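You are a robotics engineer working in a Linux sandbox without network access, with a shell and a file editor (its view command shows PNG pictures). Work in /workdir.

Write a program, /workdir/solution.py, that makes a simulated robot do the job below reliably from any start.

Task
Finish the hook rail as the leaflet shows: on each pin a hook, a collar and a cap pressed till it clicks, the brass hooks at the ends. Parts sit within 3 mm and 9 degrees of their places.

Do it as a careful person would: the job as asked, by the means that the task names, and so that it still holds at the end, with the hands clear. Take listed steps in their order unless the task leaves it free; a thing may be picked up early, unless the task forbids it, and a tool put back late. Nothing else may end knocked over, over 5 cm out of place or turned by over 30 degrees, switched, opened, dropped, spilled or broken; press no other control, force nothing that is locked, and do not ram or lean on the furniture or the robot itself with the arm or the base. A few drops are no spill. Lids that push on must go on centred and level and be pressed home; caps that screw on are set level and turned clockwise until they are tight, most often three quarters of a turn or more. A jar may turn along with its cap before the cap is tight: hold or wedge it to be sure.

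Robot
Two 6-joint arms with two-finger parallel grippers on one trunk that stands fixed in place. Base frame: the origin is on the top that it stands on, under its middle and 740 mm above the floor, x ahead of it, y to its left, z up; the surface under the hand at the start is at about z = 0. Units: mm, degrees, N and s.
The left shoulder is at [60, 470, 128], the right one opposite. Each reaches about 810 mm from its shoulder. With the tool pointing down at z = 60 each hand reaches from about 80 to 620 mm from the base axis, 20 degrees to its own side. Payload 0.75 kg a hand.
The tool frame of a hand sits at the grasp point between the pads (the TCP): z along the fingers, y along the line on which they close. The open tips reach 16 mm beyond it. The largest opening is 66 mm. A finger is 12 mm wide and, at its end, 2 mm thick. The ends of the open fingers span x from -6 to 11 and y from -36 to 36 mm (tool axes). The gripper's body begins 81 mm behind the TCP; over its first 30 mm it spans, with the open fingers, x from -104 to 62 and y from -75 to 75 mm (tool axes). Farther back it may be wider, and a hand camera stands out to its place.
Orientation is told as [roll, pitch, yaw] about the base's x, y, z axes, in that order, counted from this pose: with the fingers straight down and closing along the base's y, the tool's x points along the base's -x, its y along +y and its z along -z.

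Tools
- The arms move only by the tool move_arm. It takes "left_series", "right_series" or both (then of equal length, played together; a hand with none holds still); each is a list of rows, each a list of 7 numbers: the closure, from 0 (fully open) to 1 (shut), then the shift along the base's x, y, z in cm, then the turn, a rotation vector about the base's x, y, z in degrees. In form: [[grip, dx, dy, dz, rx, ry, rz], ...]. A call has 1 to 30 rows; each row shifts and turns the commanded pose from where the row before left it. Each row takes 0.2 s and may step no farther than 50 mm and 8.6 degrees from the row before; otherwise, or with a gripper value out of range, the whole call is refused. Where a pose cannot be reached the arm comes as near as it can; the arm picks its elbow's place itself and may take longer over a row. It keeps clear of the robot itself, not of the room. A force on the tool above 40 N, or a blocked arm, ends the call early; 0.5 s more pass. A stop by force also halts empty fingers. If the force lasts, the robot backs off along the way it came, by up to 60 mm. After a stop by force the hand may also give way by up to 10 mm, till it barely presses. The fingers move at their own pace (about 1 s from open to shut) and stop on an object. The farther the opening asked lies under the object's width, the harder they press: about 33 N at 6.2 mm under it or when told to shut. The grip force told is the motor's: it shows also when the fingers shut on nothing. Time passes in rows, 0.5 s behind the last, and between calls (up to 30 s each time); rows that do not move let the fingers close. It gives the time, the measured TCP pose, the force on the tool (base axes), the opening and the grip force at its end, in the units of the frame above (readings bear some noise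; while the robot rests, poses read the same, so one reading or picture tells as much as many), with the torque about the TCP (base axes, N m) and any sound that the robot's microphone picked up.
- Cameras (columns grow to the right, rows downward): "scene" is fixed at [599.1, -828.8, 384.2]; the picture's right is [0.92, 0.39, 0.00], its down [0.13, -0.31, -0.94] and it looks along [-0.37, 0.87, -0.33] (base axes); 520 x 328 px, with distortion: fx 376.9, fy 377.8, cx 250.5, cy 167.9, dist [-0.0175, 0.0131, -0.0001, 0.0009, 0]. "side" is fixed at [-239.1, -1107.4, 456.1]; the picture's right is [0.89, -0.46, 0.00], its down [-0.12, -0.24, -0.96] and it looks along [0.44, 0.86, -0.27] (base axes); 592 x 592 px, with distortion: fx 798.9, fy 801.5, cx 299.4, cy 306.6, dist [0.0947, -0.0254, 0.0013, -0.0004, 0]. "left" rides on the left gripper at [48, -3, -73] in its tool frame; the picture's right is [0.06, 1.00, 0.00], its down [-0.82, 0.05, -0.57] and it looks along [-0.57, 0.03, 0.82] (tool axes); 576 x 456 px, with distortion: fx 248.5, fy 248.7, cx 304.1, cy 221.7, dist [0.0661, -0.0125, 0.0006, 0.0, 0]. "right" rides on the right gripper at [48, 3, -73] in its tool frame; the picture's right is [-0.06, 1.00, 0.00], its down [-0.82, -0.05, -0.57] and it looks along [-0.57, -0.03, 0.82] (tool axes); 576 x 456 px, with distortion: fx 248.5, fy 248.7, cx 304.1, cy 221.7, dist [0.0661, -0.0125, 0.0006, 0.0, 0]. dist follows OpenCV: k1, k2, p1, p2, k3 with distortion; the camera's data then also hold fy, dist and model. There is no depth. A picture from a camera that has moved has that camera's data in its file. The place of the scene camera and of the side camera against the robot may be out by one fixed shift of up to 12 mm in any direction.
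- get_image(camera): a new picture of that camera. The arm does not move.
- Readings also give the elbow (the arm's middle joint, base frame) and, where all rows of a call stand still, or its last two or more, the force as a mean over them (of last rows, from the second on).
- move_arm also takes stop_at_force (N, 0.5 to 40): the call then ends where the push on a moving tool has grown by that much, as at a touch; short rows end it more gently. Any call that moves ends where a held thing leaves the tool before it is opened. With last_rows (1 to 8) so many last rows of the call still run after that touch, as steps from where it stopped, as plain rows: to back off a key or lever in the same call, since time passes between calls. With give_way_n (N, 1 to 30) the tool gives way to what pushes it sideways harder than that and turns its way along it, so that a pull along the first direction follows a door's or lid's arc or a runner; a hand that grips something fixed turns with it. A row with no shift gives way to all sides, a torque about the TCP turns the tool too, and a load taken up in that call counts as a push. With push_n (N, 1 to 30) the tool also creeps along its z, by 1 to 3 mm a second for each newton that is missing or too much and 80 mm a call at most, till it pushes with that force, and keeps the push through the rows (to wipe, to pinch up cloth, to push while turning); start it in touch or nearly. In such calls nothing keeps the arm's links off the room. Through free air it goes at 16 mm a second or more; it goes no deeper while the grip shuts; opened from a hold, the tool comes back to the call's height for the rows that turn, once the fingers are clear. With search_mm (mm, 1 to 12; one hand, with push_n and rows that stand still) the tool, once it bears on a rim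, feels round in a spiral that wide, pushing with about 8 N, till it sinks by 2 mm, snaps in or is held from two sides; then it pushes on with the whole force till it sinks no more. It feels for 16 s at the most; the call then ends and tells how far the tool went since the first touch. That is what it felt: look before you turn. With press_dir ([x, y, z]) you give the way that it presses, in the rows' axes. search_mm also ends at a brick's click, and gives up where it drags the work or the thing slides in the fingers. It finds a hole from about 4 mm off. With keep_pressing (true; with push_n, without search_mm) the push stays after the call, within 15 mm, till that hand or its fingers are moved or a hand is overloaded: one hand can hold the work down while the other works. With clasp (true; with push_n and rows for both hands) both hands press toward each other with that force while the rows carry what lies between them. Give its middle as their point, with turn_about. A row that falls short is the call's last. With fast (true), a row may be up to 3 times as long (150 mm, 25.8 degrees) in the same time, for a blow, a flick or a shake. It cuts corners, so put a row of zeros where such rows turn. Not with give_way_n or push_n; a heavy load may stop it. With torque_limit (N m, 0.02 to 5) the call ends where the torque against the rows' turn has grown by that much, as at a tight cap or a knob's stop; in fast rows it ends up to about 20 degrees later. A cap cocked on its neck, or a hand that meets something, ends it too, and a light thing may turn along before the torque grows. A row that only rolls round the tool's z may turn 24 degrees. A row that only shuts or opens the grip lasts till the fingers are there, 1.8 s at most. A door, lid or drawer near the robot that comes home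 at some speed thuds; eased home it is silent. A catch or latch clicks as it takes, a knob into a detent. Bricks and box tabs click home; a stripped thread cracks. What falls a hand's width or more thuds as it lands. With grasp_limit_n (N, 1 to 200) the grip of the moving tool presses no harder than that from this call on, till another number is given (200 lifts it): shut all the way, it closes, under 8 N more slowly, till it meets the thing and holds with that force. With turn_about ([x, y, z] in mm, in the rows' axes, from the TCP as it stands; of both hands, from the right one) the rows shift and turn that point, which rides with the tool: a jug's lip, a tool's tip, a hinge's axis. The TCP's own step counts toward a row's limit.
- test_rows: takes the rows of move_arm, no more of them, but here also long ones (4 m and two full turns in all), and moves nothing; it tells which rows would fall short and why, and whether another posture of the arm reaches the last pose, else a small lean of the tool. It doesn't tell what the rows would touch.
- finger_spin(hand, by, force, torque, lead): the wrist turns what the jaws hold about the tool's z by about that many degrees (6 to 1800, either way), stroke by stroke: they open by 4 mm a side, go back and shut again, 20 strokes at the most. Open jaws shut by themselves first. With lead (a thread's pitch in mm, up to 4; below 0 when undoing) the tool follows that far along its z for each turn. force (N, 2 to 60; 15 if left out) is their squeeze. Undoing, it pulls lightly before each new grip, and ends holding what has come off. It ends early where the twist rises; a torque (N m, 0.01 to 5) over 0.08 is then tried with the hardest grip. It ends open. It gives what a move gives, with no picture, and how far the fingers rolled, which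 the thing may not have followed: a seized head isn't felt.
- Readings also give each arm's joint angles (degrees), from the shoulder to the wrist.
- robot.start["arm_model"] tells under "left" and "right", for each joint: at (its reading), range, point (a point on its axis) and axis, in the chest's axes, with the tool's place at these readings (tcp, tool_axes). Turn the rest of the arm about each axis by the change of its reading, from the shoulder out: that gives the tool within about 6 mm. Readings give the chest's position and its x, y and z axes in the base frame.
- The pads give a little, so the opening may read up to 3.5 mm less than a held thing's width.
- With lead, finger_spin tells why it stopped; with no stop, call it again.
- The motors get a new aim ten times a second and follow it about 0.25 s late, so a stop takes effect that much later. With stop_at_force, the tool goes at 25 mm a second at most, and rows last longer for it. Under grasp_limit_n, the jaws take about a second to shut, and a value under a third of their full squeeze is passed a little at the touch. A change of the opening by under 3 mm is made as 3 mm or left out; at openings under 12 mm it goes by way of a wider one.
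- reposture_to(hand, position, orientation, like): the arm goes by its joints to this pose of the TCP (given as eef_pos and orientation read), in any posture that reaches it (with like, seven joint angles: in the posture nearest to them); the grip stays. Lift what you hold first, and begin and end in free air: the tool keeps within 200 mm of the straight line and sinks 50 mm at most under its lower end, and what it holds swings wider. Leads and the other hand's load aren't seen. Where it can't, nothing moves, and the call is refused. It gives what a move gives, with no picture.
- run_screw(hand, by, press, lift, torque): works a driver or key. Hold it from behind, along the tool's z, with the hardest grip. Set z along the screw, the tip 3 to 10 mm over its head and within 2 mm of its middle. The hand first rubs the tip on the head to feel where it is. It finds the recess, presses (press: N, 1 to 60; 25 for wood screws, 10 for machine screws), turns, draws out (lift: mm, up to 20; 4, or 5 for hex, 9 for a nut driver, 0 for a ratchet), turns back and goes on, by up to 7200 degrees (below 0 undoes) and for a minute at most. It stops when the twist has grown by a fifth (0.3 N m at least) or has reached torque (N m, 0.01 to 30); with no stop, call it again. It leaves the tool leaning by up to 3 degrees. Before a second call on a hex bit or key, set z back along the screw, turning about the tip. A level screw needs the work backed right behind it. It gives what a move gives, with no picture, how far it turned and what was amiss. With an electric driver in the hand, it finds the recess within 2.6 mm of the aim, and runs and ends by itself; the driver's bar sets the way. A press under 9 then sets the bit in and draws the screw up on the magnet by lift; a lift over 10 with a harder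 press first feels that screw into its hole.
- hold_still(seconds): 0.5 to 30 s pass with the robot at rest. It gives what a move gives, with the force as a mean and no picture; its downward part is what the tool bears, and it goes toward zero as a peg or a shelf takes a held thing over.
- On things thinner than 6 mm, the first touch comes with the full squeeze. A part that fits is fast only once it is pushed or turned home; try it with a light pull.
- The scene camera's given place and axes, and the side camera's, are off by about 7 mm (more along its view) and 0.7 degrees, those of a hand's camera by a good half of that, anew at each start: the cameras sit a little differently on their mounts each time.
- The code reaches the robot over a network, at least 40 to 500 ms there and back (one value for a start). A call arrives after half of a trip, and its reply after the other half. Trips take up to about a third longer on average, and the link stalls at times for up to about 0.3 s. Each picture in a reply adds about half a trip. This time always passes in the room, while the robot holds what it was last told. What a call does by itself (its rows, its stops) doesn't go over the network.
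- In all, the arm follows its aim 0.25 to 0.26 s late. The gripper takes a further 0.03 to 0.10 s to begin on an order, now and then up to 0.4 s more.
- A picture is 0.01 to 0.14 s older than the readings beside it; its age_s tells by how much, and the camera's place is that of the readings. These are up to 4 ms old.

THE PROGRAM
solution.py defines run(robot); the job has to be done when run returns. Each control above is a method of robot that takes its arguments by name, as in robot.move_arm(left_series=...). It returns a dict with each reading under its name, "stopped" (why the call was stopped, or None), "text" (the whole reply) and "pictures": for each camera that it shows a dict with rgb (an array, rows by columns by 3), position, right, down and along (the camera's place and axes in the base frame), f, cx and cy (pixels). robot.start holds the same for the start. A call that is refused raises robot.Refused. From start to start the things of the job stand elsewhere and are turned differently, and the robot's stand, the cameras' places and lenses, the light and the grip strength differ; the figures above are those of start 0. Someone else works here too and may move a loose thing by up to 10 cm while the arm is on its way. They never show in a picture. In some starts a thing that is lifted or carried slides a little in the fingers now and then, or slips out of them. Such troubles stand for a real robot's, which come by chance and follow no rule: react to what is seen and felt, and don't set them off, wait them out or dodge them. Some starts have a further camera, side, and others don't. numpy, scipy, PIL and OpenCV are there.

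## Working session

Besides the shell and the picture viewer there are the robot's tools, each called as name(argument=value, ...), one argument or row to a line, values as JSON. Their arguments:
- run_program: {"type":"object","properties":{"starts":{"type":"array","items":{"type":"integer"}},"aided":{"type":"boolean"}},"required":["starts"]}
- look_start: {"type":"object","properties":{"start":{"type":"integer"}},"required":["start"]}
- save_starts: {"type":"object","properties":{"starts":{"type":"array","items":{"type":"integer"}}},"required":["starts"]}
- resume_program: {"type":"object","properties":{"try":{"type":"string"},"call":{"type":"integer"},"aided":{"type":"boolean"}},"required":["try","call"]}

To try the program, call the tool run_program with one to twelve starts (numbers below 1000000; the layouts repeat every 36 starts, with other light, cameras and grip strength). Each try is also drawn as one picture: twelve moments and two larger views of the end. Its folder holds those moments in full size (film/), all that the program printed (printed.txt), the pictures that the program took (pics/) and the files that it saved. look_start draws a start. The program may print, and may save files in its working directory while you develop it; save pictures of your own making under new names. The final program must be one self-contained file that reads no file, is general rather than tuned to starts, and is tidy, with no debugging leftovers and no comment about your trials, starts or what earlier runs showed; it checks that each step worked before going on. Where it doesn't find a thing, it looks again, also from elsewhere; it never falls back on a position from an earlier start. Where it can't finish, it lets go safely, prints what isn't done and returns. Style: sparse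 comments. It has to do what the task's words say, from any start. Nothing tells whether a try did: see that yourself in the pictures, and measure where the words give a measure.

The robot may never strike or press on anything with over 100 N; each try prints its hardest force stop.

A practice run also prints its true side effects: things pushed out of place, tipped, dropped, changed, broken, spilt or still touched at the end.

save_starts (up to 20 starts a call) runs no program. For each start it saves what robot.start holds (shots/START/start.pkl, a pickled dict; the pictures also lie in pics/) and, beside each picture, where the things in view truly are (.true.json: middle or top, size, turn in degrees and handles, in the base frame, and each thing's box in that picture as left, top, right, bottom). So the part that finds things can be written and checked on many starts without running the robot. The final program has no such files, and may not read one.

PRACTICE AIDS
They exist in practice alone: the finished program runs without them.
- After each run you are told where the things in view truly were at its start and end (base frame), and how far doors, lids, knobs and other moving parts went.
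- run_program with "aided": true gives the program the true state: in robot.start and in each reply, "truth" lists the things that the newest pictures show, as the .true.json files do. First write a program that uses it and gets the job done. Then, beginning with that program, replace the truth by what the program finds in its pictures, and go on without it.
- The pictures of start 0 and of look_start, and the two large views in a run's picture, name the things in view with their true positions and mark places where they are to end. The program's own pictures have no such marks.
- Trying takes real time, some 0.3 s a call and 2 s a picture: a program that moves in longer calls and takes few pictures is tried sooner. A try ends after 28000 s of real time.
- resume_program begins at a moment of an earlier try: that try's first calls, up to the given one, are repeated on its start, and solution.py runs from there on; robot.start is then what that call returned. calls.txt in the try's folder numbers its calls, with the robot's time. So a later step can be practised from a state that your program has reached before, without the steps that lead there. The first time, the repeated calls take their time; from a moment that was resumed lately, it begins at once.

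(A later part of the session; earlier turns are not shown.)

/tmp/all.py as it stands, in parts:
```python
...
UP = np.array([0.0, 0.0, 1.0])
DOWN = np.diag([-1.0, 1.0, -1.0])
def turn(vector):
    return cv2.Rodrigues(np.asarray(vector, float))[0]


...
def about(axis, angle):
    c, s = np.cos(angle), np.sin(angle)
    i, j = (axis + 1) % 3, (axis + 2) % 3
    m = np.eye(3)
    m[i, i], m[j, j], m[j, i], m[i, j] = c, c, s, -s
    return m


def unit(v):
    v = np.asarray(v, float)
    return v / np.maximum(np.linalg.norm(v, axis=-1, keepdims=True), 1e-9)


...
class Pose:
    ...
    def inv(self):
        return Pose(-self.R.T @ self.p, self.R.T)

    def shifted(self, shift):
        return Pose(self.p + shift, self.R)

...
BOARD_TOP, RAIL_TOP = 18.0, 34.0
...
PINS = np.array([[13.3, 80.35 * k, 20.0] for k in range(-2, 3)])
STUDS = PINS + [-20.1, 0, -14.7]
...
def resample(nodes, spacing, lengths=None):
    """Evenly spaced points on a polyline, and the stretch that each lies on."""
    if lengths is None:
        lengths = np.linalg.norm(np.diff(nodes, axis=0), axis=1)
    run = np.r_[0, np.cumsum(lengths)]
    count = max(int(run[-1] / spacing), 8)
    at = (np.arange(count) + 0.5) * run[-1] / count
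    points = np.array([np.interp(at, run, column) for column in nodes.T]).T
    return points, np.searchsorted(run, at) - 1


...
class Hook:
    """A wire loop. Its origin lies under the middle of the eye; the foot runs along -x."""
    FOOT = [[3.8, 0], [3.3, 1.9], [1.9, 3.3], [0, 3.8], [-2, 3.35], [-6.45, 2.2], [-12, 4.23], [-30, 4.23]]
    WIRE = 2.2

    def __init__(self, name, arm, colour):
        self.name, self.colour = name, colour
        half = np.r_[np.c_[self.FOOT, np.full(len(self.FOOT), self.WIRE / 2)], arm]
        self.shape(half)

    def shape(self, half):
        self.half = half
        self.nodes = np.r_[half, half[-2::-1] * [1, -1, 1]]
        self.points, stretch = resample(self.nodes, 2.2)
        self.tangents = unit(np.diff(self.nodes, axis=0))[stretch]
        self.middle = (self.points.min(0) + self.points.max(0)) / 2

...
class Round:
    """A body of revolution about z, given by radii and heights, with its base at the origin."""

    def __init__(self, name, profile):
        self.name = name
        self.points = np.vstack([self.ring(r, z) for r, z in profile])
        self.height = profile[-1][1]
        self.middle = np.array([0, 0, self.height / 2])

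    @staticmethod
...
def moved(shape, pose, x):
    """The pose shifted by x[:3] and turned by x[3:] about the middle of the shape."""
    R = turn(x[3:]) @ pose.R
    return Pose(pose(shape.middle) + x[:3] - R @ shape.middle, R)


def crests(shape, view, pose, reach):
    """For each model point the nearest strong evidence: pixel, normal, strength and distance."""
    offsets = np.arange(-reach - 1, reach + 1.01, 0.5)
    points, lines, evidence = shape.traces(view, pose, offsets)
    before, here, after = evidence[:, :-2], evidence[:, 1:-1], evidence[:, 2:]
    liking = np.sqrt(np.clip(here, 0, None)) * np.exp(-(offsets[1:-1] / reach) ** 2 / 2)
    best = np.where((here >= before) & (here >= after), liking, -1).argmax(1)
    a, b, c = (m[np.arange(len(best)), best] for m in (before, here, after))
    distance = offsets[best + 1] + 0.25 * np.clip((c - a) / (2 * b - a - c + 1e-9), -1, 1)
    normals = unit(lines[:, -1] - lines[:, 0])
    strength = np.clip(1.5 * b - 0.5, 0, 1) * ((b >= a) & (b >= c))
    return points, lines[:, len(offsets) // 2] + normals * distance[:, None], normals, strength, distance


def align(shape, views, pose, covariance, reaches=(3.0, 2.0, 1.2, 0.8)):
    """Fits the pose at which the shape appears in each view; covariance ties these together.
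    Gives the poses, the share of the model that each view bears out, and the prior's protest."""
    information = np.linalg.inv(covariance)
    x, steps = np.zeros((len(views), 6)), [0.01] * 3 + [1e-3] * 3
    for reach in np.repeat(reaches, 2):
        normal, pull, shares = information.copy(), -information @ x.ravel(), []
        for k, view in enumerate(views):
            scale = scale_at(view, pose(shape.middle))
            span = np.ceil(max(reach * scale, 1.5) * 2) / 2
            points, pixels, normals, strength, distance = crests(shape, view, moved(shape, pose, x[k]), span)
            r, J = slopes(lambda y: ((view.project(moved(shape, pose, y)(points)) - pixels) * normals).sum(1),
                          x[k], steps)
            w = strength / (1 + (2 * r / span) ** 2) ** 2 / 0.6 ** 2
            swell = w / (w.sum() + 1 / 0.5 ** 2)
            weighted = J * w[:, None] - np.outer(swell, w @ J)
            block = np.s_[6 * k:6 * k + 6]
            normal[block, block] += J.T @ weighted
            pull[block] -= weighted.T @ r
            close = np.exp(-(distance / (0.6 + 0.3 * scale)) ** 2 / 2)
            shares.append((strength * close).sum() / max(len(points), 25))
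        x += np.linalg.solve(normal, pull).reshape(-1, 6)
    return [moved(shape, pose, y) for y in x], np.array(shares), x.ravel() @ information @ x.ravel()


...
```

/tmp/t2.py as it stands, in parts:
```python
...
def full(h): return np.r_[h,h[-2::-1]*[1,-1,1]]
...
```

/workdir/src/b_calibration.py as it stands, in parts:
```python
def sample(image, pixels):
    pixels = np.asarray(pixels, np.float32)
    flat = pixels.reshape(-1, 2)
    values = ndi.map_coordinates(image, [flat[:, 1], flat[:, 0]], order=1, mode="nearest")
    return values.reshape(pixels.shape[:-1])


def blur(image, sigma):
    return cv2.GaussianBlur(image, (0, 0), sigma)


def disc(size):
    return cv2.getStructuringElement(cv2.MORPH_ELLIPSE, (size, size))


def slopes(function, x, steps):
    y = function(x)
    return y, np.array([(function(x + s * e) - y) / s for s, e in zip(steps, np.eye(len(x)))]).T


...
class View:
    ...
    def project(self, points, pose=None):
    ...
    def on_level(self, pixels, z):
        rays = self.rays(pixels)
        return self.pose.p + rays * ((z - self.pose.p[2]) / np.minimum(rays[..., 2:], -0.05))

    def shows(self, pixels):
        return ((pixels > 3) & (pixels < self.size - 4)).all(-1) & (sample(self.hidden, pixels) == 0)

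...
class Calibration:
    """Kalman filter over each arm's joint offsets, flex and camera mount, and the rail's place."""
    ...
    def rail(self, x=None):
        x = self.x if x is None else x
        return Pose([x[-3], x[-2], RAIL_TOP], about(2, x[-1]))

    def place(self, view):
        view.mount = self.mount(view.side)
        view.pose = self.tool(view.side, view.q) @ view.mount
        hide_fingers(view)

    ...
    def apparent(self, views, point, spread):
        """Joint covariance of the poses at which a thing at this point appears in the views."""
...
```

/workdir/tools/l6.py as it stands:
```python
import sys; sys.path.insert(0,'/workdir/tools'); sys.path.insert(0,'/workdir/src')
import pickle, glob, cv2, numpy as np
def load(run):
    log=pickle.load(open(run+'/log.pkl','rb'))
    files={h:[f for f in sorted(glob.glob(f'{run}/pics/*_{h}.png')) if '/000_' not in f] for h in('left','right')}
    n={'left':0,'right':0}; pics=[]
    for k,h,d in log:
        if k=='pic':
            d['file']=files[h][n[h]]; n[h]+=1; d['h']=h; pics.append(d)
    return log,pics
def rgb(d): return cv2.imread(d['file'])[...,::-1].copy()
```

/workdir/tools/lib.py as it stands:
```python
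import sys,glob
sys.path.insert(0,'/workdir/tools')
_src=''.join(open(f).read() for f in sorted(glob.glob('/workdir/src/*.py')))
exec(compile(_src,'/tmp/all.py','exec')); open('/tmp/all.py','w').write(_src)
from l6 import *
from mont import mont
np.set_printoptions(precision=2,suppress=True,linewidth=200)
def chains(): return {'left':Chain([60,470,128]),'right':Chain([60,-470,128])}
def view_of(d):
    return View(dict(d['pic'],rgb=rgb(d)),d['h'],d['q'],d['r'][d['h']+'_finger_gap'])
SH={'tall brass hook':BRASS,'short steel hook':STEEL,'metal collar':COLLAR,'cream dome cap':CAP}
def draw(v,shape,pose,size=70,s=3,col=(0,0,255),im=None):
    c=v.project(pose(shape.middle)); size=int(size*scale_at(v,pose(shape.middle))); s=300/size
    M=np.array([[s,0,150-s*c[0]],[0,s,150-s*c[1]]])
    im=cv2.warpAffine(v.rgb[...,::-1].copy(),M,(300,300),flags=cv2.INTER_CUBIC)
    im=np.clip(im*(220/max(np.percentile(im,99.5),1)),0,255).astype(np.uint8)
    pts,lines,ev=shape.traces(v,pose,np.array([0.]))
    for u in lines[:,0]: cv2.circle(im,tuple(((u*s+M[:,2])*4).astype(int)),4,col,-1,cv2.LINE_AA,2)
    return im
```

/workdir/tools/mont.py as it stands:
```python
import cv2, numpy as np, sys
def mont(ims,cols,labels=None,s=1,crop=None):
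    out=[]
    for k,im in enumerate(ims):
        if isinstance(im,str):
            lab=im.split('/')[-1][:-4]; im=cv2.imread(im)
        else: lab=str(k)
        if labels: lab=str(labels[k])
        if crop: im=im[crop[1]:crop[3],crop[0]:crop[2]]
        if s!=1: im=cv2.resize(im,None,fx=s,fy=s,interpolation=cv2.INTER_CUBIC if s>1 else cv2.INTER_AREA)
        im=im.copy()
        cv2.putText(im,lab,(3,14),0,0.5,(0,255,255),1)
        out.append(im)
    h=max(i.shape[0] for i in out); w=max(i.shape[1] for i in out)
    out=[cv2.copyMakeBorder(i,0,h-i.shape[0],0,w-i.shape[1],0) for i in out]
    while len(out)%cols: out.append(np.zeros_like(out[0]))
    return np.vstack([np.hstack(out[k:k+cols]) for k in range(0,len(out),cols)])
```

View /tmp/m.png

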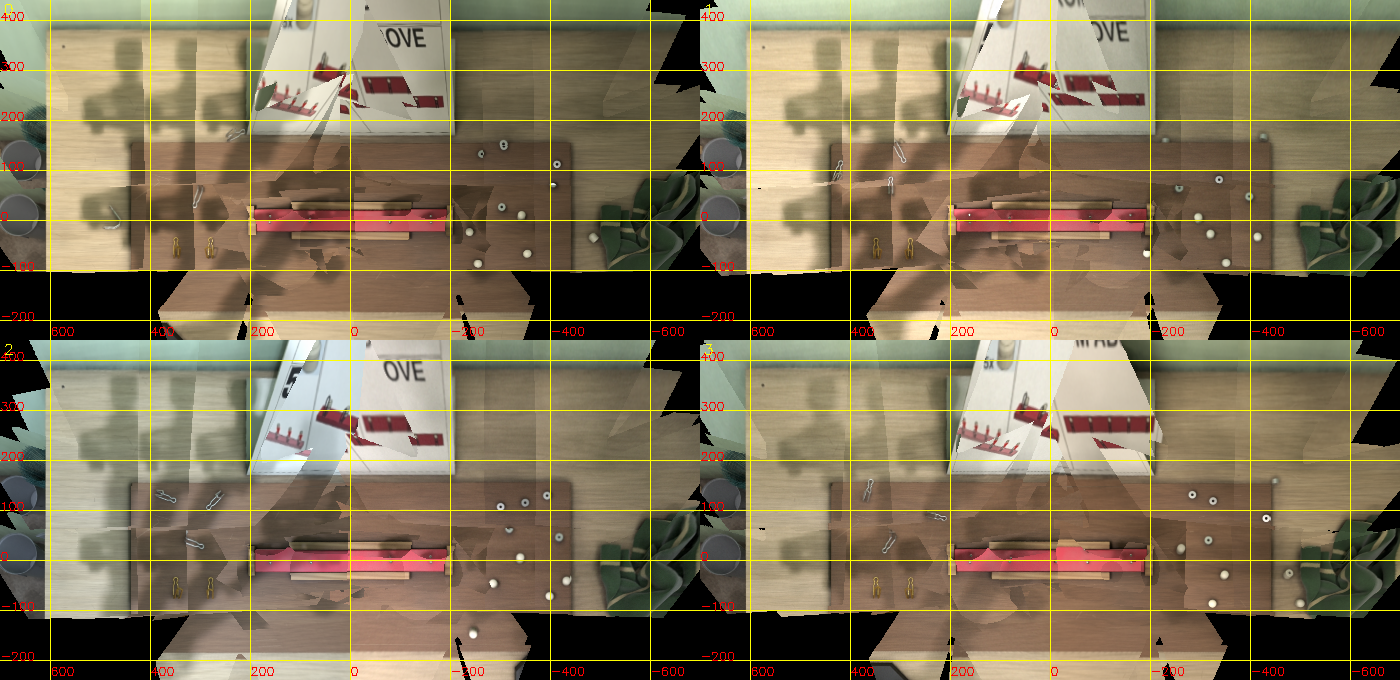

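```bash
cd /workdir && python - <<'E'
import re
p='src/b_calibration.py'; s=open(p).read()
s=s.replace('''    pixels = np.asarray(pixels, np.float32)
    flat = pixels.reshape(-1, 2)
    values = ndi.map_coordinates(image, [flat[:, 1], flat[:, 0]], order=1, mode="nearest")
    return values.reshape(pixels.shape[:-1])
''','''    pixels = np.asarray(pixels, np.float32)
    if not pixels.size:
        return np.zeros(pixels.shape[:-1])
    grid = pixels.reshape(len(pixels), -1, 2)
    return cv2.remap(image, grid, None, cv2.INTER_LINEAR, borderMode=cv2.BORDER_REPLICATE).reshape(pixels.shape[:-1])
''')
s=s.replace('''def slopes(''','''def fill_hull(mask, pixels, value, border):
    hull = np.round(cv2.convexHull(np.clip(pixels, -2000, 2000).astype(np.float32))).astype(np.int32)
    cv2.fillConvexPoly(mask, hull, value)
    cv2.polylines(mask, [hull], True, value, 2 * int(border) + 1)


def slopes(''')
open(p,'w').write(s)
E
cat > src/d_shapes.py <<'E'


def resample(nodes, spacing, lengths=None):
    """Evenly spaced points on a polyline, and the stretch that each lies on."""
    if lengths is None:
        lengths = np.linalg.norm(np.diff(nodes, axis=0), axis=1)
    run = np.r_[0, np.cumsum(lengths)]
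    count = max(int(run[-1] / spacing), 8)
    at = (np.arange(count) + 0.5) * run[-1] / count
    points = np.array([np.interp(at, run, column) for column in nodes.T]).T
    return points, np.searchsorted(run, at) - 1


def scale_at(view, point):
    return view.focal[0] / max((point - view.pose.p) @ view.pose.R[:, 2], 30.0)


def yawed(count, *rotations):
    return [about(2, 2 * np.pi * k / count) @ R for R in rotations for k in range(count)]


class Hook:
    """A wire loop. Its origin lies under the middle of the eye; the foot runs along -x."""
    FOOT = [[3.8, 0], [3.3, 1.9], [1.9, 3.3], [0, 3.8], [-2, 3.35], [-6.45, 2.2], [-12, 4.23], [-30, 4.23]]
    skin, seat = 1.1, 1.0

    def __init__(self, name, arm, topples):
        self.name, self.topples = name, np.radians(topples)
        half = np.r_[np.c_[self.FOOT, np.full(len(self.FOOT), self.skin)], arm]
        nodes = np.r_[half, half[-2::-1] * [1, -1, 1]]
        self.points, stretch = resample(nodes, 2.2)
        self.tangents = unit(np.diff(nodes, axis=0))[stretch]
        self.middle = (self.points.min(0) + self.points.max(0)) / 2
        self.resting = yawed(36, np.eye(3), about(0, np.pi / 2), about(0, -np.pi / 2))
        self.leaning = yawed(24, *[about(1, a) @ about(0, b) for a in np.radians([-100, -70, -35, -17, 0, 17, 35])
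                                   for b in np.radians([-110, -90, -70, -25, 0, 25, 70, 90, 110])])

    def wires(self, view, scale):
        size = 2 * max(int(3.5 * scale), 3) + 1
        if (self.name, size) not in view.maps:
            image = view.yellow if self is BRASS else -view.warm
            image = cv2.morphologyEx(blur(image, 0.5), cv2.MORPH_TOPHAT, disc(size))
            view.maps[self.name, size] = blur(image, size / 11) / 0.08
        return view.maps[self.name, size]

    def traces(self, view, pose, offsets, shifts=0):
        """Model points, lines across them in the picture and the evidence along those lines."""
        scale = scale_at(view, pose(self.middle))
        pixels = view.project(pose(self.points))
        along = view.project(pose(self.points + self.tangents)) - pixels
        normals = unit(along)[:, ::-1] * [-1, 1]
        clear = (np.linalg.norm(along, axis=1) > 0.35 * scale) & view.shows(pixels)
        lines = pixels[clear, None] + normals[clear, None] * offsets[:, None] + shifts
        return self.points[clear], lines, sample(self.wires(view, scale), lines)

    def paint(self, mask, view, pose, value, border):
        width = 2 * (border + self.skin) * scale_at(view, pose(self.middle))
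        cv2.polylines(mask, [np.round(view.project(pose(self.points))).astype(np.int32)], True, value, int(width))


class Round:
    """A body of revolution about z, given by radii and heights, with its base at the origin."""
    skin = 0.0

    def __init__(self, name, profile, seat, topples):
        self.name, self.seat, self.topples = name, seat, np.radians(topples)
        self.points = np.vstack([self.ring(r, z) for r, z in profile])
        self.height = profile[-1][1]
        self.middle = np.array([0, 0, self.height / 2])
        self.domed = len(profile) > 2
        self.resting = [np.eye(3)] + yawed(16, about(1, np.pi / 2))
        self.resting += [DOWN] + yawed(8, about(1, 2.75)) if self.domed else []
        self.leaning = yawed(16, *[about(1, a) for a in np.radians([20, 45, 70, 110, 135])])

    @staticmethod
    def ring(radius, z):
        angles = np.arange(36) * np.pi / 18
        return np.c_[radius * np.cos(angles), radius * np.sin(angles), np.full(36, z)]

    def outline(self, view, pose, cloud, offsets, shifts):
        pixels = view.project(pose(cloud))
        hull = cv2.convexHull(pixels.astype(np.float32), returnPoints=False).ravel()
        hull = np.r_[hull, hull[0]]
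        sides = np.diff(pixels[hull], axis=0)
        lengths = np.linalg.norm(sides, axis=1) + 1e-6
        points, stretch = resample(cloud[hull], 1.3 * scale_at(view, pose.p), lengths)
        pixels = view.project(pose(points))
        clear = view.shows(pixels)
        normals = (unit(sides)[stretch][:, ::-1] * [1, -1])[clear, None]
        lines = pixels[clear, None] + normals * offsets[:, None] + shifts
        return points[clear], lines, lambda image: sample(image, lines + normals) - sample(image, lines - normals)

    def traces(self, view, pose, offsets, shifts=0):
        facing = unit(view.pose.p - pose(self.middle)) @ pose.R[:, 2]
        if self.domed:
            face, holed = 0.0, facing < -0.6
            points, lines, rise = self.outline(view, pose, self.points, offsets, shifts)
            found = [(points, lines, (rise(view.red) - 0.3 * rise(view.bright)) / 0.06)]
        else:
            face, holed = self.height * (facing > 0), abs(facing) > 0.6
            cloud = self.ring(7.5, face) if abs(pose.R[2, 2]) > 0.7 else self.points
            points, lines, rise = self.outline(view, pose, cloud, offsets, shifts)
            found = [(points, lines, (rise(view.warm) + 0.15 * np.abs(rise(view.bright))) / 0.06)]
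        if holed:
            points, lines, rise = self.outline(view, pose, self.ring(2.5, face), offsets, shifts)
            found.append((points, lines, rise(view.bright) / 0.25))
        return [np.concatenate(column) for column in zip(*found)]

    def paint(self, mask, view, pose, value, border):
        fill_hull(mask, view.project(pose(self.points)), value, border * scale_at(view, pose.p))


STEEL = Hook("steel hook", [[-37, 4.23, 7.8], [-36, 4.23, 19.1], [-24, 4.23, 34.4], [-22.2, 0, 37.5]], 20)
BRASS = Hook("brass hook", [[-36.4, 4.23, 8.7], [-35.5, 4.23, 29.1], [-23.5, 4.23, 52.3], [-21.6, 0, 55.8]], 11)
COLLAR = Round("collar", [(7.5, 0), (7.5, 9)], 3.2, 59)
CAP = Round("cap", [(7.5, 0), (7.5, 11.5), (6.5, 13.4), (4.5, 15), (2, 15.9), (0, 16)], 13.0, 45)


def moved(shape, pose, x):
    """The pose shifted by x[:3] and turned by x[3:] about the middle of the shape."""
    R = turn(x[3:]) @ pose.R
    return Pose(pose(shape.middle) + x[:3] - R @ shape.middle, R)


def crests(shape, view, pose, reach):
    """For each model point the nearest strong evidence: pixel, normal, strength and distance."""
    offsets = np.arange(-reach - 1, reach + 1.01, 0.5)
    points, lines, evidence = shape.traces(view, pose, offsets)
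    before, here, after = evidence[:, :-2], evidence[:, 1:-1], evidence[:, 2:]
    liking = np.sqrt(np.clip(here, 0, None)) * np.exp(-(offsets[1:-1] / reach) ** 2 / 2)
    best = np.where((here >= before) & (here >= after), liking, -1).argmax(1)
    a, b, c = (m[np.arange(len(best)), best] for m in (before, here, after))
    distance = offsets[best + 1] + 0.25 * np.clip((c - a) / (2 * b - a - c + 1e-9), -1, 1)
    normals = unit(lines[:, -1] - lines[:, 0])
    strength = np.clip(1.5 * b - 0.5, 0, 1) * ((b >= a) & (b >= c))
    return points, lines[:, len(offsets) // 2] + normals * distance[:, None], normals, strength, distance


def align(shape, views, pose, covariance, reaches=(3.0, 2.0, 1.2, 0.8)):
    """Fits the pose at which the shape appears in each view; covariance ties these together.
    Gives the poses, the share of the model that each view bears out, and the prior's protest."""
    information = np.linalg.inv(covariance)
    x, steps = np.zeros((len(views), 6)), [0.01] * 3 + [1e-3] * 3
    for reach in np.repeat(reaches, 2):
        normal, pull, shares = information.copy(), -information @ x.ravel(), []
        for k, view in enumerate(views):
            scale = scale_at(view, pose(shape.middle))
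            span = np.ceil(max(reach * scale, 1.5) * 2) / 2
            points, pixels, normals, strength, distance = crests(shape, view, moved(shape, pose, x[k]), span)
            r, J = slopes(lambda y: ((view.project(moved(shape, pose, y)(points)) - pixels) * normals).sum(1),
                          x[k], steps)
            w = strength / (1 + (2 * r / span) ** 2) ** 2 / 0.6 ** 2
            swell = w / (w.sum() + 1 / 0.5 ** 2)
            weighted = J * w[:, None] - np.outer(swell, w @ J)
            block = np.s_[6 * k:6 * k + 6]
            normal[block, block] += J.T @ weighted
            pull[block] -= weighted.T @ r
            close = np.exp(-(distance / (0.6 + 0.3 * scale)) ** 2 / 2)
            shares.append((strength * close).sum() / max(len(points), 25))
        x += np.linalg.solve(normal, pull).reshape(-1, 6)
    return [moved(shape, pose, y) for y in x], np.array(shares), x.ravel() @ information @ x.ravel()
E
cat > src/e_bench.py <<'E'


class Part:
    def __init__(self, shape, pose, score=1.0):
        self.shape, self.pose, self.score = shape, pose, score
        self.failures = 0

    @property
    def middle(self):
        return self.pose(self.shape.middle)

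    @property
    def points(self):
        return self.pose(self.shape.points)


class Bench:
    """The fixed things round the rail, and a relief of all that a hand has to clear."""
    BLOCKS = ((-170, 150, 440, BOARD_TOP), (-38, 38, 120, 30.0), (-26, 26, 206, RAIL_TOP + 1))
    LEAFLET, WALL = (170.0, 210.0, 0.55, 275.0), 375.0
    CORNER, CELL = np.array([-380.0, -760.0]), 2.0

    def __init__(self, rail, shoulders):
        self.frame = rail.shifted([0, 0, -RAIL_TOP])
        grid = np.stack(np.meshgrid(np.arange(400), np.arange(760), indexing="ij"), -1) * self.CELL + self.CORNER
        x, y = grid[..., 0], grid[..., 1]
        self.cells = self.frame(np.dstack([grid, np.zeros_like(x)]))
        foot, half, slope, top = self.LEAFLET
        self.fixed = np.maximum(self.floor(self.cells), np.clip((x - foot) / slope + 4, 0, top) * (np.abs(y) < half))
        self.fixed[x > self.WALL] = 900
        for shoulder in shoulders:
            self.fixed[np.linalg.norm((self.cells - shoulder)[..., :2], axis=-1) < 105] = 200
        self.open = (self.fixed < 40) & (self.fixed <= self.floor(self.cells)) & (y < 600) & (x > -330)
        self.cloth = np.zeros(x.shape)

    def floor(self, points, grown=0.0):
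        local = self.frame.inv()(points)
        x, y, z = local[..., 0], np.abs(local[..., 1]), np.zeros(local.shape[:-1])
        for near, far, half, top in self.BLOCKS:
            z = np.where((x > near - grown) & (x < far + grown) & (y < half + grown), top, z)
        return z

    def index(self, points):
        cells = np.round((self.frame.inv()(points)[..., :2] - self.CORNER) / self.CELL).astype(int)
        return tuple(np.moveaxis(np.clip(cells, 0, np.array(self.fixed.shape) - 1), -1, 0))

    def relief(self, parts):
        heights = self.fixed.astype(np.float32)
        depth = ndi.distance_transform_edt(ndi.binary_opening(self.cloth > 0, iterations=4)) * self.CELL
        heights = np.maximum(heights, np.clip(depth - 6, 0, 45).astype(np.float32))
        for part in parts:
            np.maximum.at(heights, self.index(part.points), part.points[:, 2] + part.shape.skin)
        return heights

    def bare(self, view):
        """Where the picture shows open bench top from not too flat an angle; also notes the cloth."""
        width, height = view.size
        pixels = np.stack(np.meshgrid(np.arange(0, width, 4), np.arange(0, height, 4)), -1) + 1.5
        points, top = view.on_level(pixels, 12.0), view.pose.p[2]
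        seen = np.linalg.norm((points - view.pose.p)[..., :2], axis=-1) < 1.25 * top
        seen &= self.open[self.index(points)]
        for level in np.arange(40, top - 40, 30.0):
            seen &= self.fixed[self.index(view.on_level(pixels, level))] < level
        wood = seen & view.shows(pixels)
        red = sample(cv2.morphologyEx(blur(view.red, 1.5), cv2.MORPH_CLOSE, disc(int(6500 / top) | 1)), pixels)
        on_board = np.isclose(self.floor(points), BOARD_TOP)
        green = red < np.percentile((red - 0.06 * on_board)[wood], 60) - 0.065 if wood.any() else wood
        green = ndi.binary_opening(green & (self.floor(points, 10) == 0), iterations=2)
        near = np.linalg.norm((self.cells - view.pose.p)[..., :2], axis=-1) < top
        at = view.project(self.cells[near] + 12 * UP)[:, None].reshape(1, -1, 2)
        votes = ndi.map_coordinates(wood * (2.0 * green - 1), (at[0].T[::-1] - 1.5) / 4, order=0)
        self.cloth[near] += votes
        return cv2.resize((seen & ~green).astype(np.uint8), (width, height)) & (view.hidden == 0)

    def settle(self, shape, R, middle):
        """The pose in which the shape, turned so, rests with its middle over that place."""
        points = (shape.points - shape.middle) @ R.T + middle
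        lift = (self.floor(points, -4.0) - points[:, 2]).max() + shape.skin
        return Pose(middle + lift * UP - R @ shape.middle, R)


def stains(view):
    """Maps of what is paler and of what is yellower than the wood round it; 1 is clearly so."""
    if "stains" not in view.maps:
        size = disc(int(7500 / view.pose.p[2]) | 1)
        view.maps["stains"] = [cv2.morphologyEx(blur(image, 0.8), cv2.MORPH_TOPHAT, size) / level
                               for image, level in ((-view.warm, 0.07), (view.yellow, 0.09))]
    return view.maps["stains"]


def guesses(bench, shape, view, pixel, radius, rotations, count):
    """The resting poses near a pixel that fit the picture best."""
    anchor = view.on_level(pixel, 20.0)
    scale = scale_at(view, anchor)
    steps = np.arange(-radius, radius + 0.1, 1.3) * scale
    shifts = np.stack(np.meshgrid(steps, steps), -1).reshape(-1, 2)
    level, found = bench.floor(anchor), []
    for R in rotations:
        height = shape.skin - ((shape.points - shape.middle) @ R[2]).min()
        pose = Pose(view.on_level(pixel, level + height) - R @ shape.middle, R)
        evidence = shape.traces(view, pose, np.zeros(1), shifts)[2]
        scores = np.clip(evidence, 0, 1).sum(0) / max(len(evidence), 25)
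        found.append((scores.max(), R, pixel + shifts[scores.argmax()], height))
    poses = []
    for _, R, centre, height in sorted(found, key=lambda guess: -guess[0]):
        for level in {0.0, BOARD_TOP, float(bench.floor(view.on_level(centre, RAIL_TOP + height)))}:
            middle = view.on_level(centre, level + height)
            for _ in range(3):
                middle = view.on_level(centre, bench.settle(shape, R, middle)(shape.middle)[2])
            pose = Pose(middle - R @ shape.middle, R)
            axes = np.s_[:, 2:] if isinstance(shape, Round) else np.s_[:, :]
            if all(np.linalg.norm(other(shape.middle) - middle) > 6 or np.abs(other.R - R)[axes].max() > 0.45
                   for other in poses):
                poses.append(pose)
        if len(poses) >= count:
            break
    return poses


def explained(shape, view, pose):
    """The share of the stain round a part that the part accounts for."""
    inner, outer = np.zeros((2, *view.light.shape), np.uint8)
    shape.paint(inner, view, pose, 1, 1.5)
    shape.paint(outer, view, pose, 1, 7.0)
    stain = np.clip(stains(view)[shape is BRASS][outer > view.hidden] - 0.7, 0, 1)
    return stain[inner[outer > view.hidden] > 0].sum() / (stain.sum() + 3)


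def rate(calibration, shape, views, pose, loose=False):
    """The part as it appears in the last view, scored by how well the views bear it out."""
    spread = np.r_[4, 4, 4, 0.25, 0.25, 0.25] if loose else np.r_[4, 4, 0.4, 0.02, 0.02, 0.2]
    poses, shares, protest = align(shape, views, pose, calibration.apparent(views, pose(shape.middle), spread))
    shares *= [0.4 + 0.6 * explained(shape, view, seen) for view, seen in zip(views, poses)]
    return Part(shape, poses[-1], shares.mean() - 0.004 * protest - 0.08 * loose)


def spot_parts(calibration, bench, view, ignored):
    """All parts that one picture shows, apart from the ignored ones."""
    free, found = bench.bare(view), []
    for part in ignored:
        part.shape.paint(free, view, part.pose, 0, 4.0)
    for stain, shapes in zip(stains(view), ((STEEL, COLLAR, CAP), (BRASS,))):
        mask = free & (stain > 1)
        for _ in range(12):
            labels, count = ndi.label(cv2.dilate(mask, disc(int(1200 / view.pose.p[2]) | 1)))
            if not count:
                break
            blob = labels == np.bincount(labels[mask > 0]).argmax()
            pixels = np.argwhere(blob & (mask > 0))[:, ::-1]
            pixel = (pixels.min(0) + pixels.max(0)) / 2
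            scale = scale_at(view, view.on_level(pixel, 20.0))
            area, extent = len(pixels) / scale ** 2, np.ptp(pixels, axis=0).max() / scale
            if area < 25:
                break
            parts = [rate(calibration, shape, [view], pose) for shape in shapes if extent < 110
                     for pose in guesses(bench, shape, view, pixel,
                                         22 if isinstance(shape, Hook) else max(6, extent / 2), shape.resting, 3)]
            best = max(parts, key=lambda part: part.score, default=None)
            if best and best.score > 0.25:
                found.append(best)
                best.shape.paint(mask, view, best.pose, 0, 5.0)
            if mask[blob].sum() > 0.8 * len(pixels):
                mask[blob] = 0
    return found
E
cd /tmp && cat > s1.py <<'E'
import sys; sys.path.insert(0,'/workdir/tools')
from lib import *
import time
CAL=pickle.load(open('/tmp/cal.pkl','rb')); rows=[]; ims=[]
def pins(cal):
    class Pin(Round):
        pass
    sh=Round('pin',[(2.5,0),(2.5,21)],0,0); st=Round('stud',[(2.5,0),(2.5,6)],0,0)
    return [Part(s,cal.rail()@Pose([*p[:2],0])) for s,L in((sh,PINS),(st,STUDS)) for p in L]
for s in sys.argv[1:]:
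    run=f'runs/006_start{s}'
    log,pics=load('/workdir/'+run); cal=Calibration(chains()); cal.x,cal.P=CAL[run]
    bench=Bench(cal.rail(),[c.shoulder for c in cal.chains.values()])
    rt=np.array([t for d in pics for t in d['truth'] if 'rail' in t['name']][0]['centre']); rt[2]=RAIL_TOP
    t0=time.time(); allT={}; hit={}
    for i,d in enumerate(pics):
        if d['tag']!='survey': continue
        v=view_of(d); cal.place(v)
        T=[t for t in d['truth'] if t['name'] in SH]
        for t in T: allT[tuple(t['centre'])]=t
        for part in spot_parts(cal,bench,v,pins(cal)):
            m=cal.rail().inv()(part.middle)+rt
            t=min(T,key=lambda t:np.linalg.norm(t['centre']-m)) if T else None; e=np.linalg.norm((t['centre']-m)[:2]) if t else 99
            tilt=np.degrees(np.arccos(np.clip(part.pose.R[2,2],-1,1)))
            ok=e<15 and SH[t['name']] is part.shape
            dt=min(abs(tilt-t['tilt']),abs(180-tilt-t['tilt']) if part.shape is COLLAR else 999) if ok else 0
            if ok: hit.setdefault(tuple(t['centre']),[]).append(f'{part.score:.2f}'+('t' if dt>20 else '')+('e' if e>6 else ''))
            else: print('  FP',s,i,part.shape.name,m.round(),int(tilt),round(part.score,2),t['name'] if e<20 else '')
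            if not ok or dt>20: ims.append((draw(v,part.shape,part.pose)[::2,::2],f'{s}/{i} {part.shape.name[:5]} {part.score:.2f}'))
    print(s,round(time.time()-t0),'s',' | '.join(f"{t['name'].split()[1][:3]}{'*' if t['tilt'] not in(0,180) or c[2]<21 else ''} {' '.join(hit.get(c,['MISS',str(c)]))}" for c,t in allT.items()))
if ims: cv2.imwrite('/tmp/m.png',mont([a for a,b in ims[:60]],10,[b for a,b in ims]))
E
python s1.py 3 18 22 9
```

```text
  FP 3 7 cap [298. 419.  25.] 89 0.41 tall brass hook
  FP 3 7 collar [478. 271.  22.] 0 0.53 short steel hook
  FP 3 7 collar [299. 342.  26.] 89 0.42 tall brass hook
  FP 3 7 collar [333. 175.  38.] 89 0.48 
  FP 3 7 cap [403. 484.  26.] 89 0.44 short steel hook
  FP 3 7 collar [341. 261.  42.] 90 0.48 
  FP 3 7 collar [477. 296.  23.] 0 0.51 short steel hook
  FP 3 7 steel hook [311. 414.  37.] 0 0.33 tall brass hook
  FP 3 7 collar [307. 341.  26.] 89 0.39 tall brass hook
  FP 3 7 collar [354. 261.  43.] 89 0.35 
  FP 3 7 collar [512. 438.  22.] 0 0.48 
  FP 3 8 cap [341. 268.  42.] 90 0.45 
  FP 3 8 collar [299. 329.  26.] 89 0.41 tall brass hook
  FP 3 8 cap [383. 266.  39.] 90 0.42 
  FP 3 8 collar [301. 407.  25.] 89 0.38 tall brass hook
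  FP 3 8 cap [368. 268.  42.] 89 0.33 
  FP 3 8 cap [299. 330.  25.] 89 0.39 tall brass hook
  FP 3 8 steel hook [312. 335.  37.] 0 0.34 tall brass hook
  FP 3 8 collar [512. 440.  25.] 90 0.31 
  FP 3 8 collar [307. 409.  25.] 90 0.34 tall brass hook
  FP 3 9 cap [299. 408.  25.] 90 0.39 tall brass hook
  FP 3 9 collar [296. 335.  26.] 90 0.43 tall brass hook
  FP 3 9 collar [299. 408.  26.] 90 0.35 tall brass hook
  FP 3 9 steel hook [308. 329.  23.] 90 0.3 tall brass hook
  FP 3 9 cap [312. 415.  26.] 90 0.27 tall brass hook
  FP 3 9 steel hook [311. 341.  37.] 0 0.27 tall brass hook
  FP 3 10 collar [545. 455.   7.] 90 0.3 short steel hook
  FP 3 10 collar [520. 430.   7.] 90 0.26 
  FP 3 10 cap [611. 262.   7.] 90 0.42 
  FP 3 11 cap [543. 435.   8.] 89 0.36 short steel hook
  FP 3 11 collar [545. 453.   4.] 0 0.3 short steel hook
  FP 3 12 cap [461. 516.   8.] 89 0.58 
  FP 3 26 cap [332. -53.  37.] 89 0.46 
  FP 3 26 collar [332. -16.  38.] 89 0.36 
  FP 3 26 collar [332. -29.  38.] 89 0.32 
  FP 3 26 collar [346.  45.  42.] 89 0.26 
  FP 3 27 collar [ 340. -144.   41.] 89 0.46 
  FP 3 27 collar [ 380. -145.   43.] 90 0.43 
  FP 3 27 cap [ 269. -463.    8.] 90 0.49 
  FP 3 27 cap [ 366. -144.   42.] 89 0.32 
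  FP 3 27 collar [ 371. -227.   25.] 89 0.8 cream dome cap
  FP 3 27 collar [ 394. -511.    8.] 90 0.51 
  FP 3 27 collar [ 366. -473.    8.] 89 0.34 
  FP 3 27 collar [333. -56.  38.] 90 0.63 
  FP 3 28 cap [ 358. -146.   42.] 90 0.43 
  FP 3 28 collar [ 327. -254.   26.] 90 0.77 cream dome cap
  FP 3 28 collar [ 371. -224.   25.] 90 0.65 cream dome cap
  FP 3 28 cap [ 369. -150.   42.] 89 0.31 
  FP 3 28 cap [ 285. -458.    8.] 90 0.32 
  FP 3 28 collar [ 399. -615.    7.] 90 0.35 
  FP 3 28 collar [ 373. -485.    8.] 90 0.35 
  FP 3 28 collar [ 391. -526.    8.] 90 0.58 
  FP 3 29 cap [ 439. -534.    8.] 89 0.31 
  FP 3 30 cap [ 466. -260.   26.] 0 0.99 metal collar
  FP 3 30 cap [ 713. -143.    7.] 90 0.49 
3 70 s bra 0.91 0.72 0.90 | col* 0.87 0.88 0.88 0.91 | ste 0.42 0.58 0.60 | col 0.84 0.83 0.86 | ste* 0.41te | col* 0.75 0.66 0.75 | ste 0.64 0.59 | col 0.85 0.83 | bra 0.70 0.95 0.89 | col 0.82t 0.84 | dom 0.90t | dom 0.93 0.89 | dom 0.92t 0.87 0.92 | dom 0.92 | dom 0.91t 0.93 0.67
  FP 18 7 collar [298. 420.  25.] 90 0.41 tall brass hook
  FP 18 7 collar [471. 398.  22.] 0 0.54 short steel hook
  FP 18 7 collar [341. 261.  42.] 89 0.46 
  FP 18 7 collar [299. 340.  25.] 90 0.36 tall brass hook
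  FP 18 7 collar [479. 390.  22.] 0 0.46 short steel hook
  FP 18 7 collar [366. 261.  43.] 89 0.39 
  FP 18 7 collar [302. 411.  25.] 90 0.35 tall brass hook
  FP 18 7 collar [332. 175.  38.] 89 0.54 
  FP 18 7 collar [546. 313.   8.] 90 0.5 short steel hook
  FP 18 8 cap [300. 330.  25.] 89 0.38 tall brass hook
  FP 18 8 cap [379. 266.  39.] 89 0.43 
  FP 18 8 cap [341. 269.  43.] 90 0.4 
  FP 18 8 collar [306. 409.  26.] 89 0.41 tall brass hook
  FP 18 8 cap [368. 268.  42.] 89 0.34 
  FP 18 8 steel hook [312. 335.  37.] 0 0.37 tall brass hook
  FP 18 8 collar [297. 407.  26.] 90 0.38 tall brass hook
  FP 18 9 steel hook [308. 322.  23.] 90 0.26 tall brass hook
  FP 18 9 cap [300. 397.  25.] 89 0.37 tall brass hook
  FP 18 9 cap [429. 512.   7.] 90 0.46 
  FP 18 9 cap [320. 349.  26.] 89 0.26 tall brass hook
  FP 18 9 steel hook [313. 395.  23.] 90 0.26 tall brass hook
  FP 18 11 cap [532. 311.   7.] 89 0.35 short steel hook
  FP 18 11 collar [555. 265.   7.] 89 0.29 
  FP 18 11 collar [553. 318.   7.] 89 0.31 short steel hook
  FP 18 12 collar [452. 525.   8.] 90 0.49 short steel hook
  FP 18 12 collar [554. 314.   8.] 89 0.52 short steel hook
  FP 18 12 collar [527. 314.   8.] 90 0.35 short steel hook
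  FP 18 27 collar [333. -54.  38.] 90 0.43 
  FP 18 28 collar [ 341. -143.   42.] 89 0.37 
  FP 18 28 cap [ 367. -145.   42.] 90 0.38 
  FP 18 28 collar [ 281. -456.    5.] 0 0.27 
  FP 18 28 collar [ 383. -449.    7.] 89 0.32 
  FP 18 29 collar [ 374. -485.    8.] 89 0.45 
  FP 18 29 cap [ 286. -456.    7.] 89 0.34 
  FP 18 29 collar [ 345. -444.    8.] 90 0.49 
  FP 18 29 collar [ 371. -654.    8.] 89 0.41 
  FP 18 30 collar [ 449. -578.    8.] 90 0.74 
  FP 18 31 collar [ 714. -143.    7.] 89 0.43 
18 63 s bra 0.90 0.67 0.90 | col 0.91 0.91 0.89 0.95 0.94 | ste* 0.39 0.89 0.39 | col 0.93 0.92 0.92 0.93 0.90 | ste 0.42 0.53 0.81 0.85 0.84 | col* 0.43t 0.84 0.66 0.76 | ste* 0.46 | col 0.89 0.88 | bra 0.68 0.95 0.88 | col 0.89 0.90 | dom 0.96 0.96 0.95 | dom 0.96 0.94 0.95 | dom* 0.69 0.67t 0.82 | dom 0.95 0.96 0.92t | dom 0.96t 0.94 0.94
  FP 22 7 collar [249. 320.  25.] 90 0.4 tall brass hook
  FP 22 7 collar [430. 313.  22.] 0 0.48 short steel hook
  FP 22 7 steel hook [256. 222.  23.] 90 0.36 tall brass hook
  FP 22 7 collar [435. 326.  22.] 0 0.42 short steel hook
  FP 22 7 collar [249. 311.  26.] 89 0.39 tall brass hook
  FP 22 7 collar [283.  74.  38.] 90 0.48 
  FP 22 7 collar [440. 337.  22.] 0 0.39 short steel hook
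  FP 22 7 steel hook [262. 314.  37.] 0 0.36 tall brass hook
  FP 22 7 cap [492. 159.   8.] 89 0.4 
  FP 22 8 collar [249. 238.  25.] 89 0.42 tall brass hook
  FP 22 8 cap [319. 169.  42.] 89 0.33 
  FP 22 8 collar [430. 316.  22.] 0 0.52 short steel hook
  FP 22 8 collar [249. 307.  26.] 89 0.5 tall brass hook
  FP 22 8 cap [249. 230.  25.] 89 0.38 tall brass hook
  FP 22 8 collar [435. 328.  22.] 0 0.47 short steel hook
  FP 22 8 cap [295. 169.  42.] 89 0.35 
  FP 22 8 collar [440. 341.  22.] 0 0.44 short steel hook
  FP 22 8 steel hook [262. 235.  37.] 0 0.31 tall brass hook
  FP 22 9 collar [249. 306.  25.] 89 0.44 tall brass hook
  FP 22 9 collar [249. 237.  26.] 90 0.37 tall brass hook
  FP 22 9 collar [261. 242.  22.] 0 0.28 tall brass hook
  FP 22 9 collar [432. 319.  22.] 0 0.56 short steel hook
  FP 22 9 steel hook [262. 295.  23.] 89 0.3 tall brass hook
  FP 22 9 cap [240. 207.  26.] 89 0.3 
  FP 22 9 collar [441. 343.  22.] 0 0.57 short steel hook
  FP 22 12 cap [375. 416.   8.] 90 0.58 
  FP 22 25 collar [ 333. -550.    8.] 89 0.46 
  FP 22 25 cap [ 285. -155.   37.] 89 0.43 
  FP 22 25 cap [ 493. -241.    8.] 89 0.37 
  FP 22 26 cap [ 293. -245.   42.] 89 0.41 
  FP 22 26 cap [ 328. -245.   42.] 90 0.33 
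  FP 22 26 cap [ 307. -245.   42.] 89 0.28 
  FP 22 27 collar [ 325. -584.    8.] 90 0.47 
  FP 22 27 cap [ 300. -591.    8.] 90 0.31 
  FP 22 27 cap [ 234. -557.    8.] 90 0.32 
  FP 22 27 cap [ 323. -245.   42.] 89 0.46 
  FP 22 27 collar [ 391. -715.    4.] 0 0.29 
  FP 22 28 cap [ 443. -434.   26.] 0 0.78 metal collar
  FP 22 29 cap [ 422. -341.   26.] 1 0.94 metal collar
  FP 22 29 cap [ 430. -388.   26.] 0 0.87 metal collar
  FP 22 29 cap [ 443. -434.   26.] 158 0.77 metal collar
22 70 s bra 0.93 0.75 0.93 | col 0.78 0.68t 0.75 0.80 | ste 0.75 0.60 0.90 | col 0.74 0.76 0.73 0.75 | ste 0.59 0.59 0.80 | col 0.74 0.74 0.77 | ste 0.45 0.61 0.74 0.72 0.77 | col 0.80t 0.27t | bra 0.84 0.93 0.92 | col 0.72 0.81t | dom 0.88 0.80 0.82 | dom 0.92t 0.89 0.91 | dom 0.94 0.94 0.91 | dom MISS (175.0, -286.0, 26.0) | dom 0.92t 0.88 0.88
  FP 9 7 collar [381. 311.  43.] 90 0.46 
  FP 9 7 collar [299. 461.  25.] 89 0.4 tall brass hook
  FP 9 7 collar [341. 311.  42.] 89 0.51 
  FP 9 7 collar [305. 391.  26.] 89 0.45 tall brass hook
  FP 9 7 collar [299. 470.  26.] 89 0.4 tall brass hook
  FP 9 7 collar [367. 311.  43.] 90 0.43 
  FP 9 7 collar [491. 477.  25.] 90 0.45 short steel hook
  FP 9 7 collar [333. 224.  38.] 89 0.48 
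  FP 9 7 steel hook [312. 464.  37.] 0 0.33 tall brass hook
  FP 9 7 collar [300. 392.  26.] 89 0.35 tall brass hook
  FP 9 8 collar [300. 379.  25.] 89 0.41 tall brass hook
  FP 9 8 cap [382. 316.  40.] 90 0.43 
  FP 9 8 cap [341. 317.  41.] 90 0.43 
  FP 9 8 collar [301. 460.  25.] 89 0.47 tall brass hook
  FP 9 8 collar [300. 389.  25.] 89 0.38 tall brass hook
  FP 9 8 cap [368. 318.  42.] 90 0.34 
  FP 9 8 collar [492. 475.  26.] 90 0.62 short steel hook
  FP 9 8 steel hook [313. 385.  37.] 0 0.36 tall brass hook
  FP 9 9 collar [300. 458.  26.] 90 0.41 tall brass hook
  FP 9 9 collar [299. 457.  25.] 90 0.35 tall brass hook
  FP 9 9 steel hook [309. 379.  23.] 90 0.39 tall brass hook
  FP 9 9 cap [314. 465.  25.] 89 0.25 tall brass hook
  FP 9 9 steel hook [310. 392.  37.] 0 0.31 tall brass hook
  FP 9 12 collar [446. 326.  26.] 89 0.56 short steel hook
  FP 9 12 collar [451. 335.  25.] 90 0.47 short steel hook
  FP 9 12 cap [451. 567.   7.] 90 0.53 
  FP 9 24 collar [333.  39.  38.] 90 0.35 
  FP 9 24 cap [333.  -3.  38.] 89 0.45 
  FP 9 24 cap [ 377. -400.    8.] 89 0.33 
  FP 9 24 collar [333.  19.  38.] 89 0.3 
  FP 9 24 cap [540. -92.   8.] 89 0.43 
  FP 9 25 collar [340. -94.  41.] 89 0.38 
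  FP 9 25 collar [380. -94.  42.] 90 0.34 
  FP 9 25 cap [356. -95.  42.] 89 0.27 
  FP 9 25 collar [334.  -7.  38.] 89 0.56 
  FP 9 26 cap [370. -95.  42.] 90 0.52 
  FP 9 26 collar [ 279. -211.   25.] 90 0.73 cream dome cap
  FP 9 26 cap [ 350. -583.    8.] 157 0.37 
  FP 9 26 collar [ 354. -436.    8.] 90 0.29 
  FP 9 26 cap [ 377. -541.    8.] 89 0.32 
  FP 9 26 cap [ 281. -408.    7.] 90 0.3 
  FP 9 28 cap [709. -91.   7.] 89 0.37 
9 63 s bra 0.92 0.73 0.93 | col 0.90 0.90 0.87 0.94 | ste 0.74 0.78 0.77 | col 0.88 0.89 0.88 0.92 0.93 | ste 0.64 0.82 0.78 | col* 0.52 0.58 | ste 0.63 0.73e 0.56 0.47te | col 0.89 | bra 0.65 0.96 0.95 | col 0.88 0.94 0.91 | dom 0.95 0.93 0.85 | dom 0.95 0.94 0.90 | dom* 0.80 0.93t 0.94 | dom 0.94 0.94 | dom* 0.63 0.79
```

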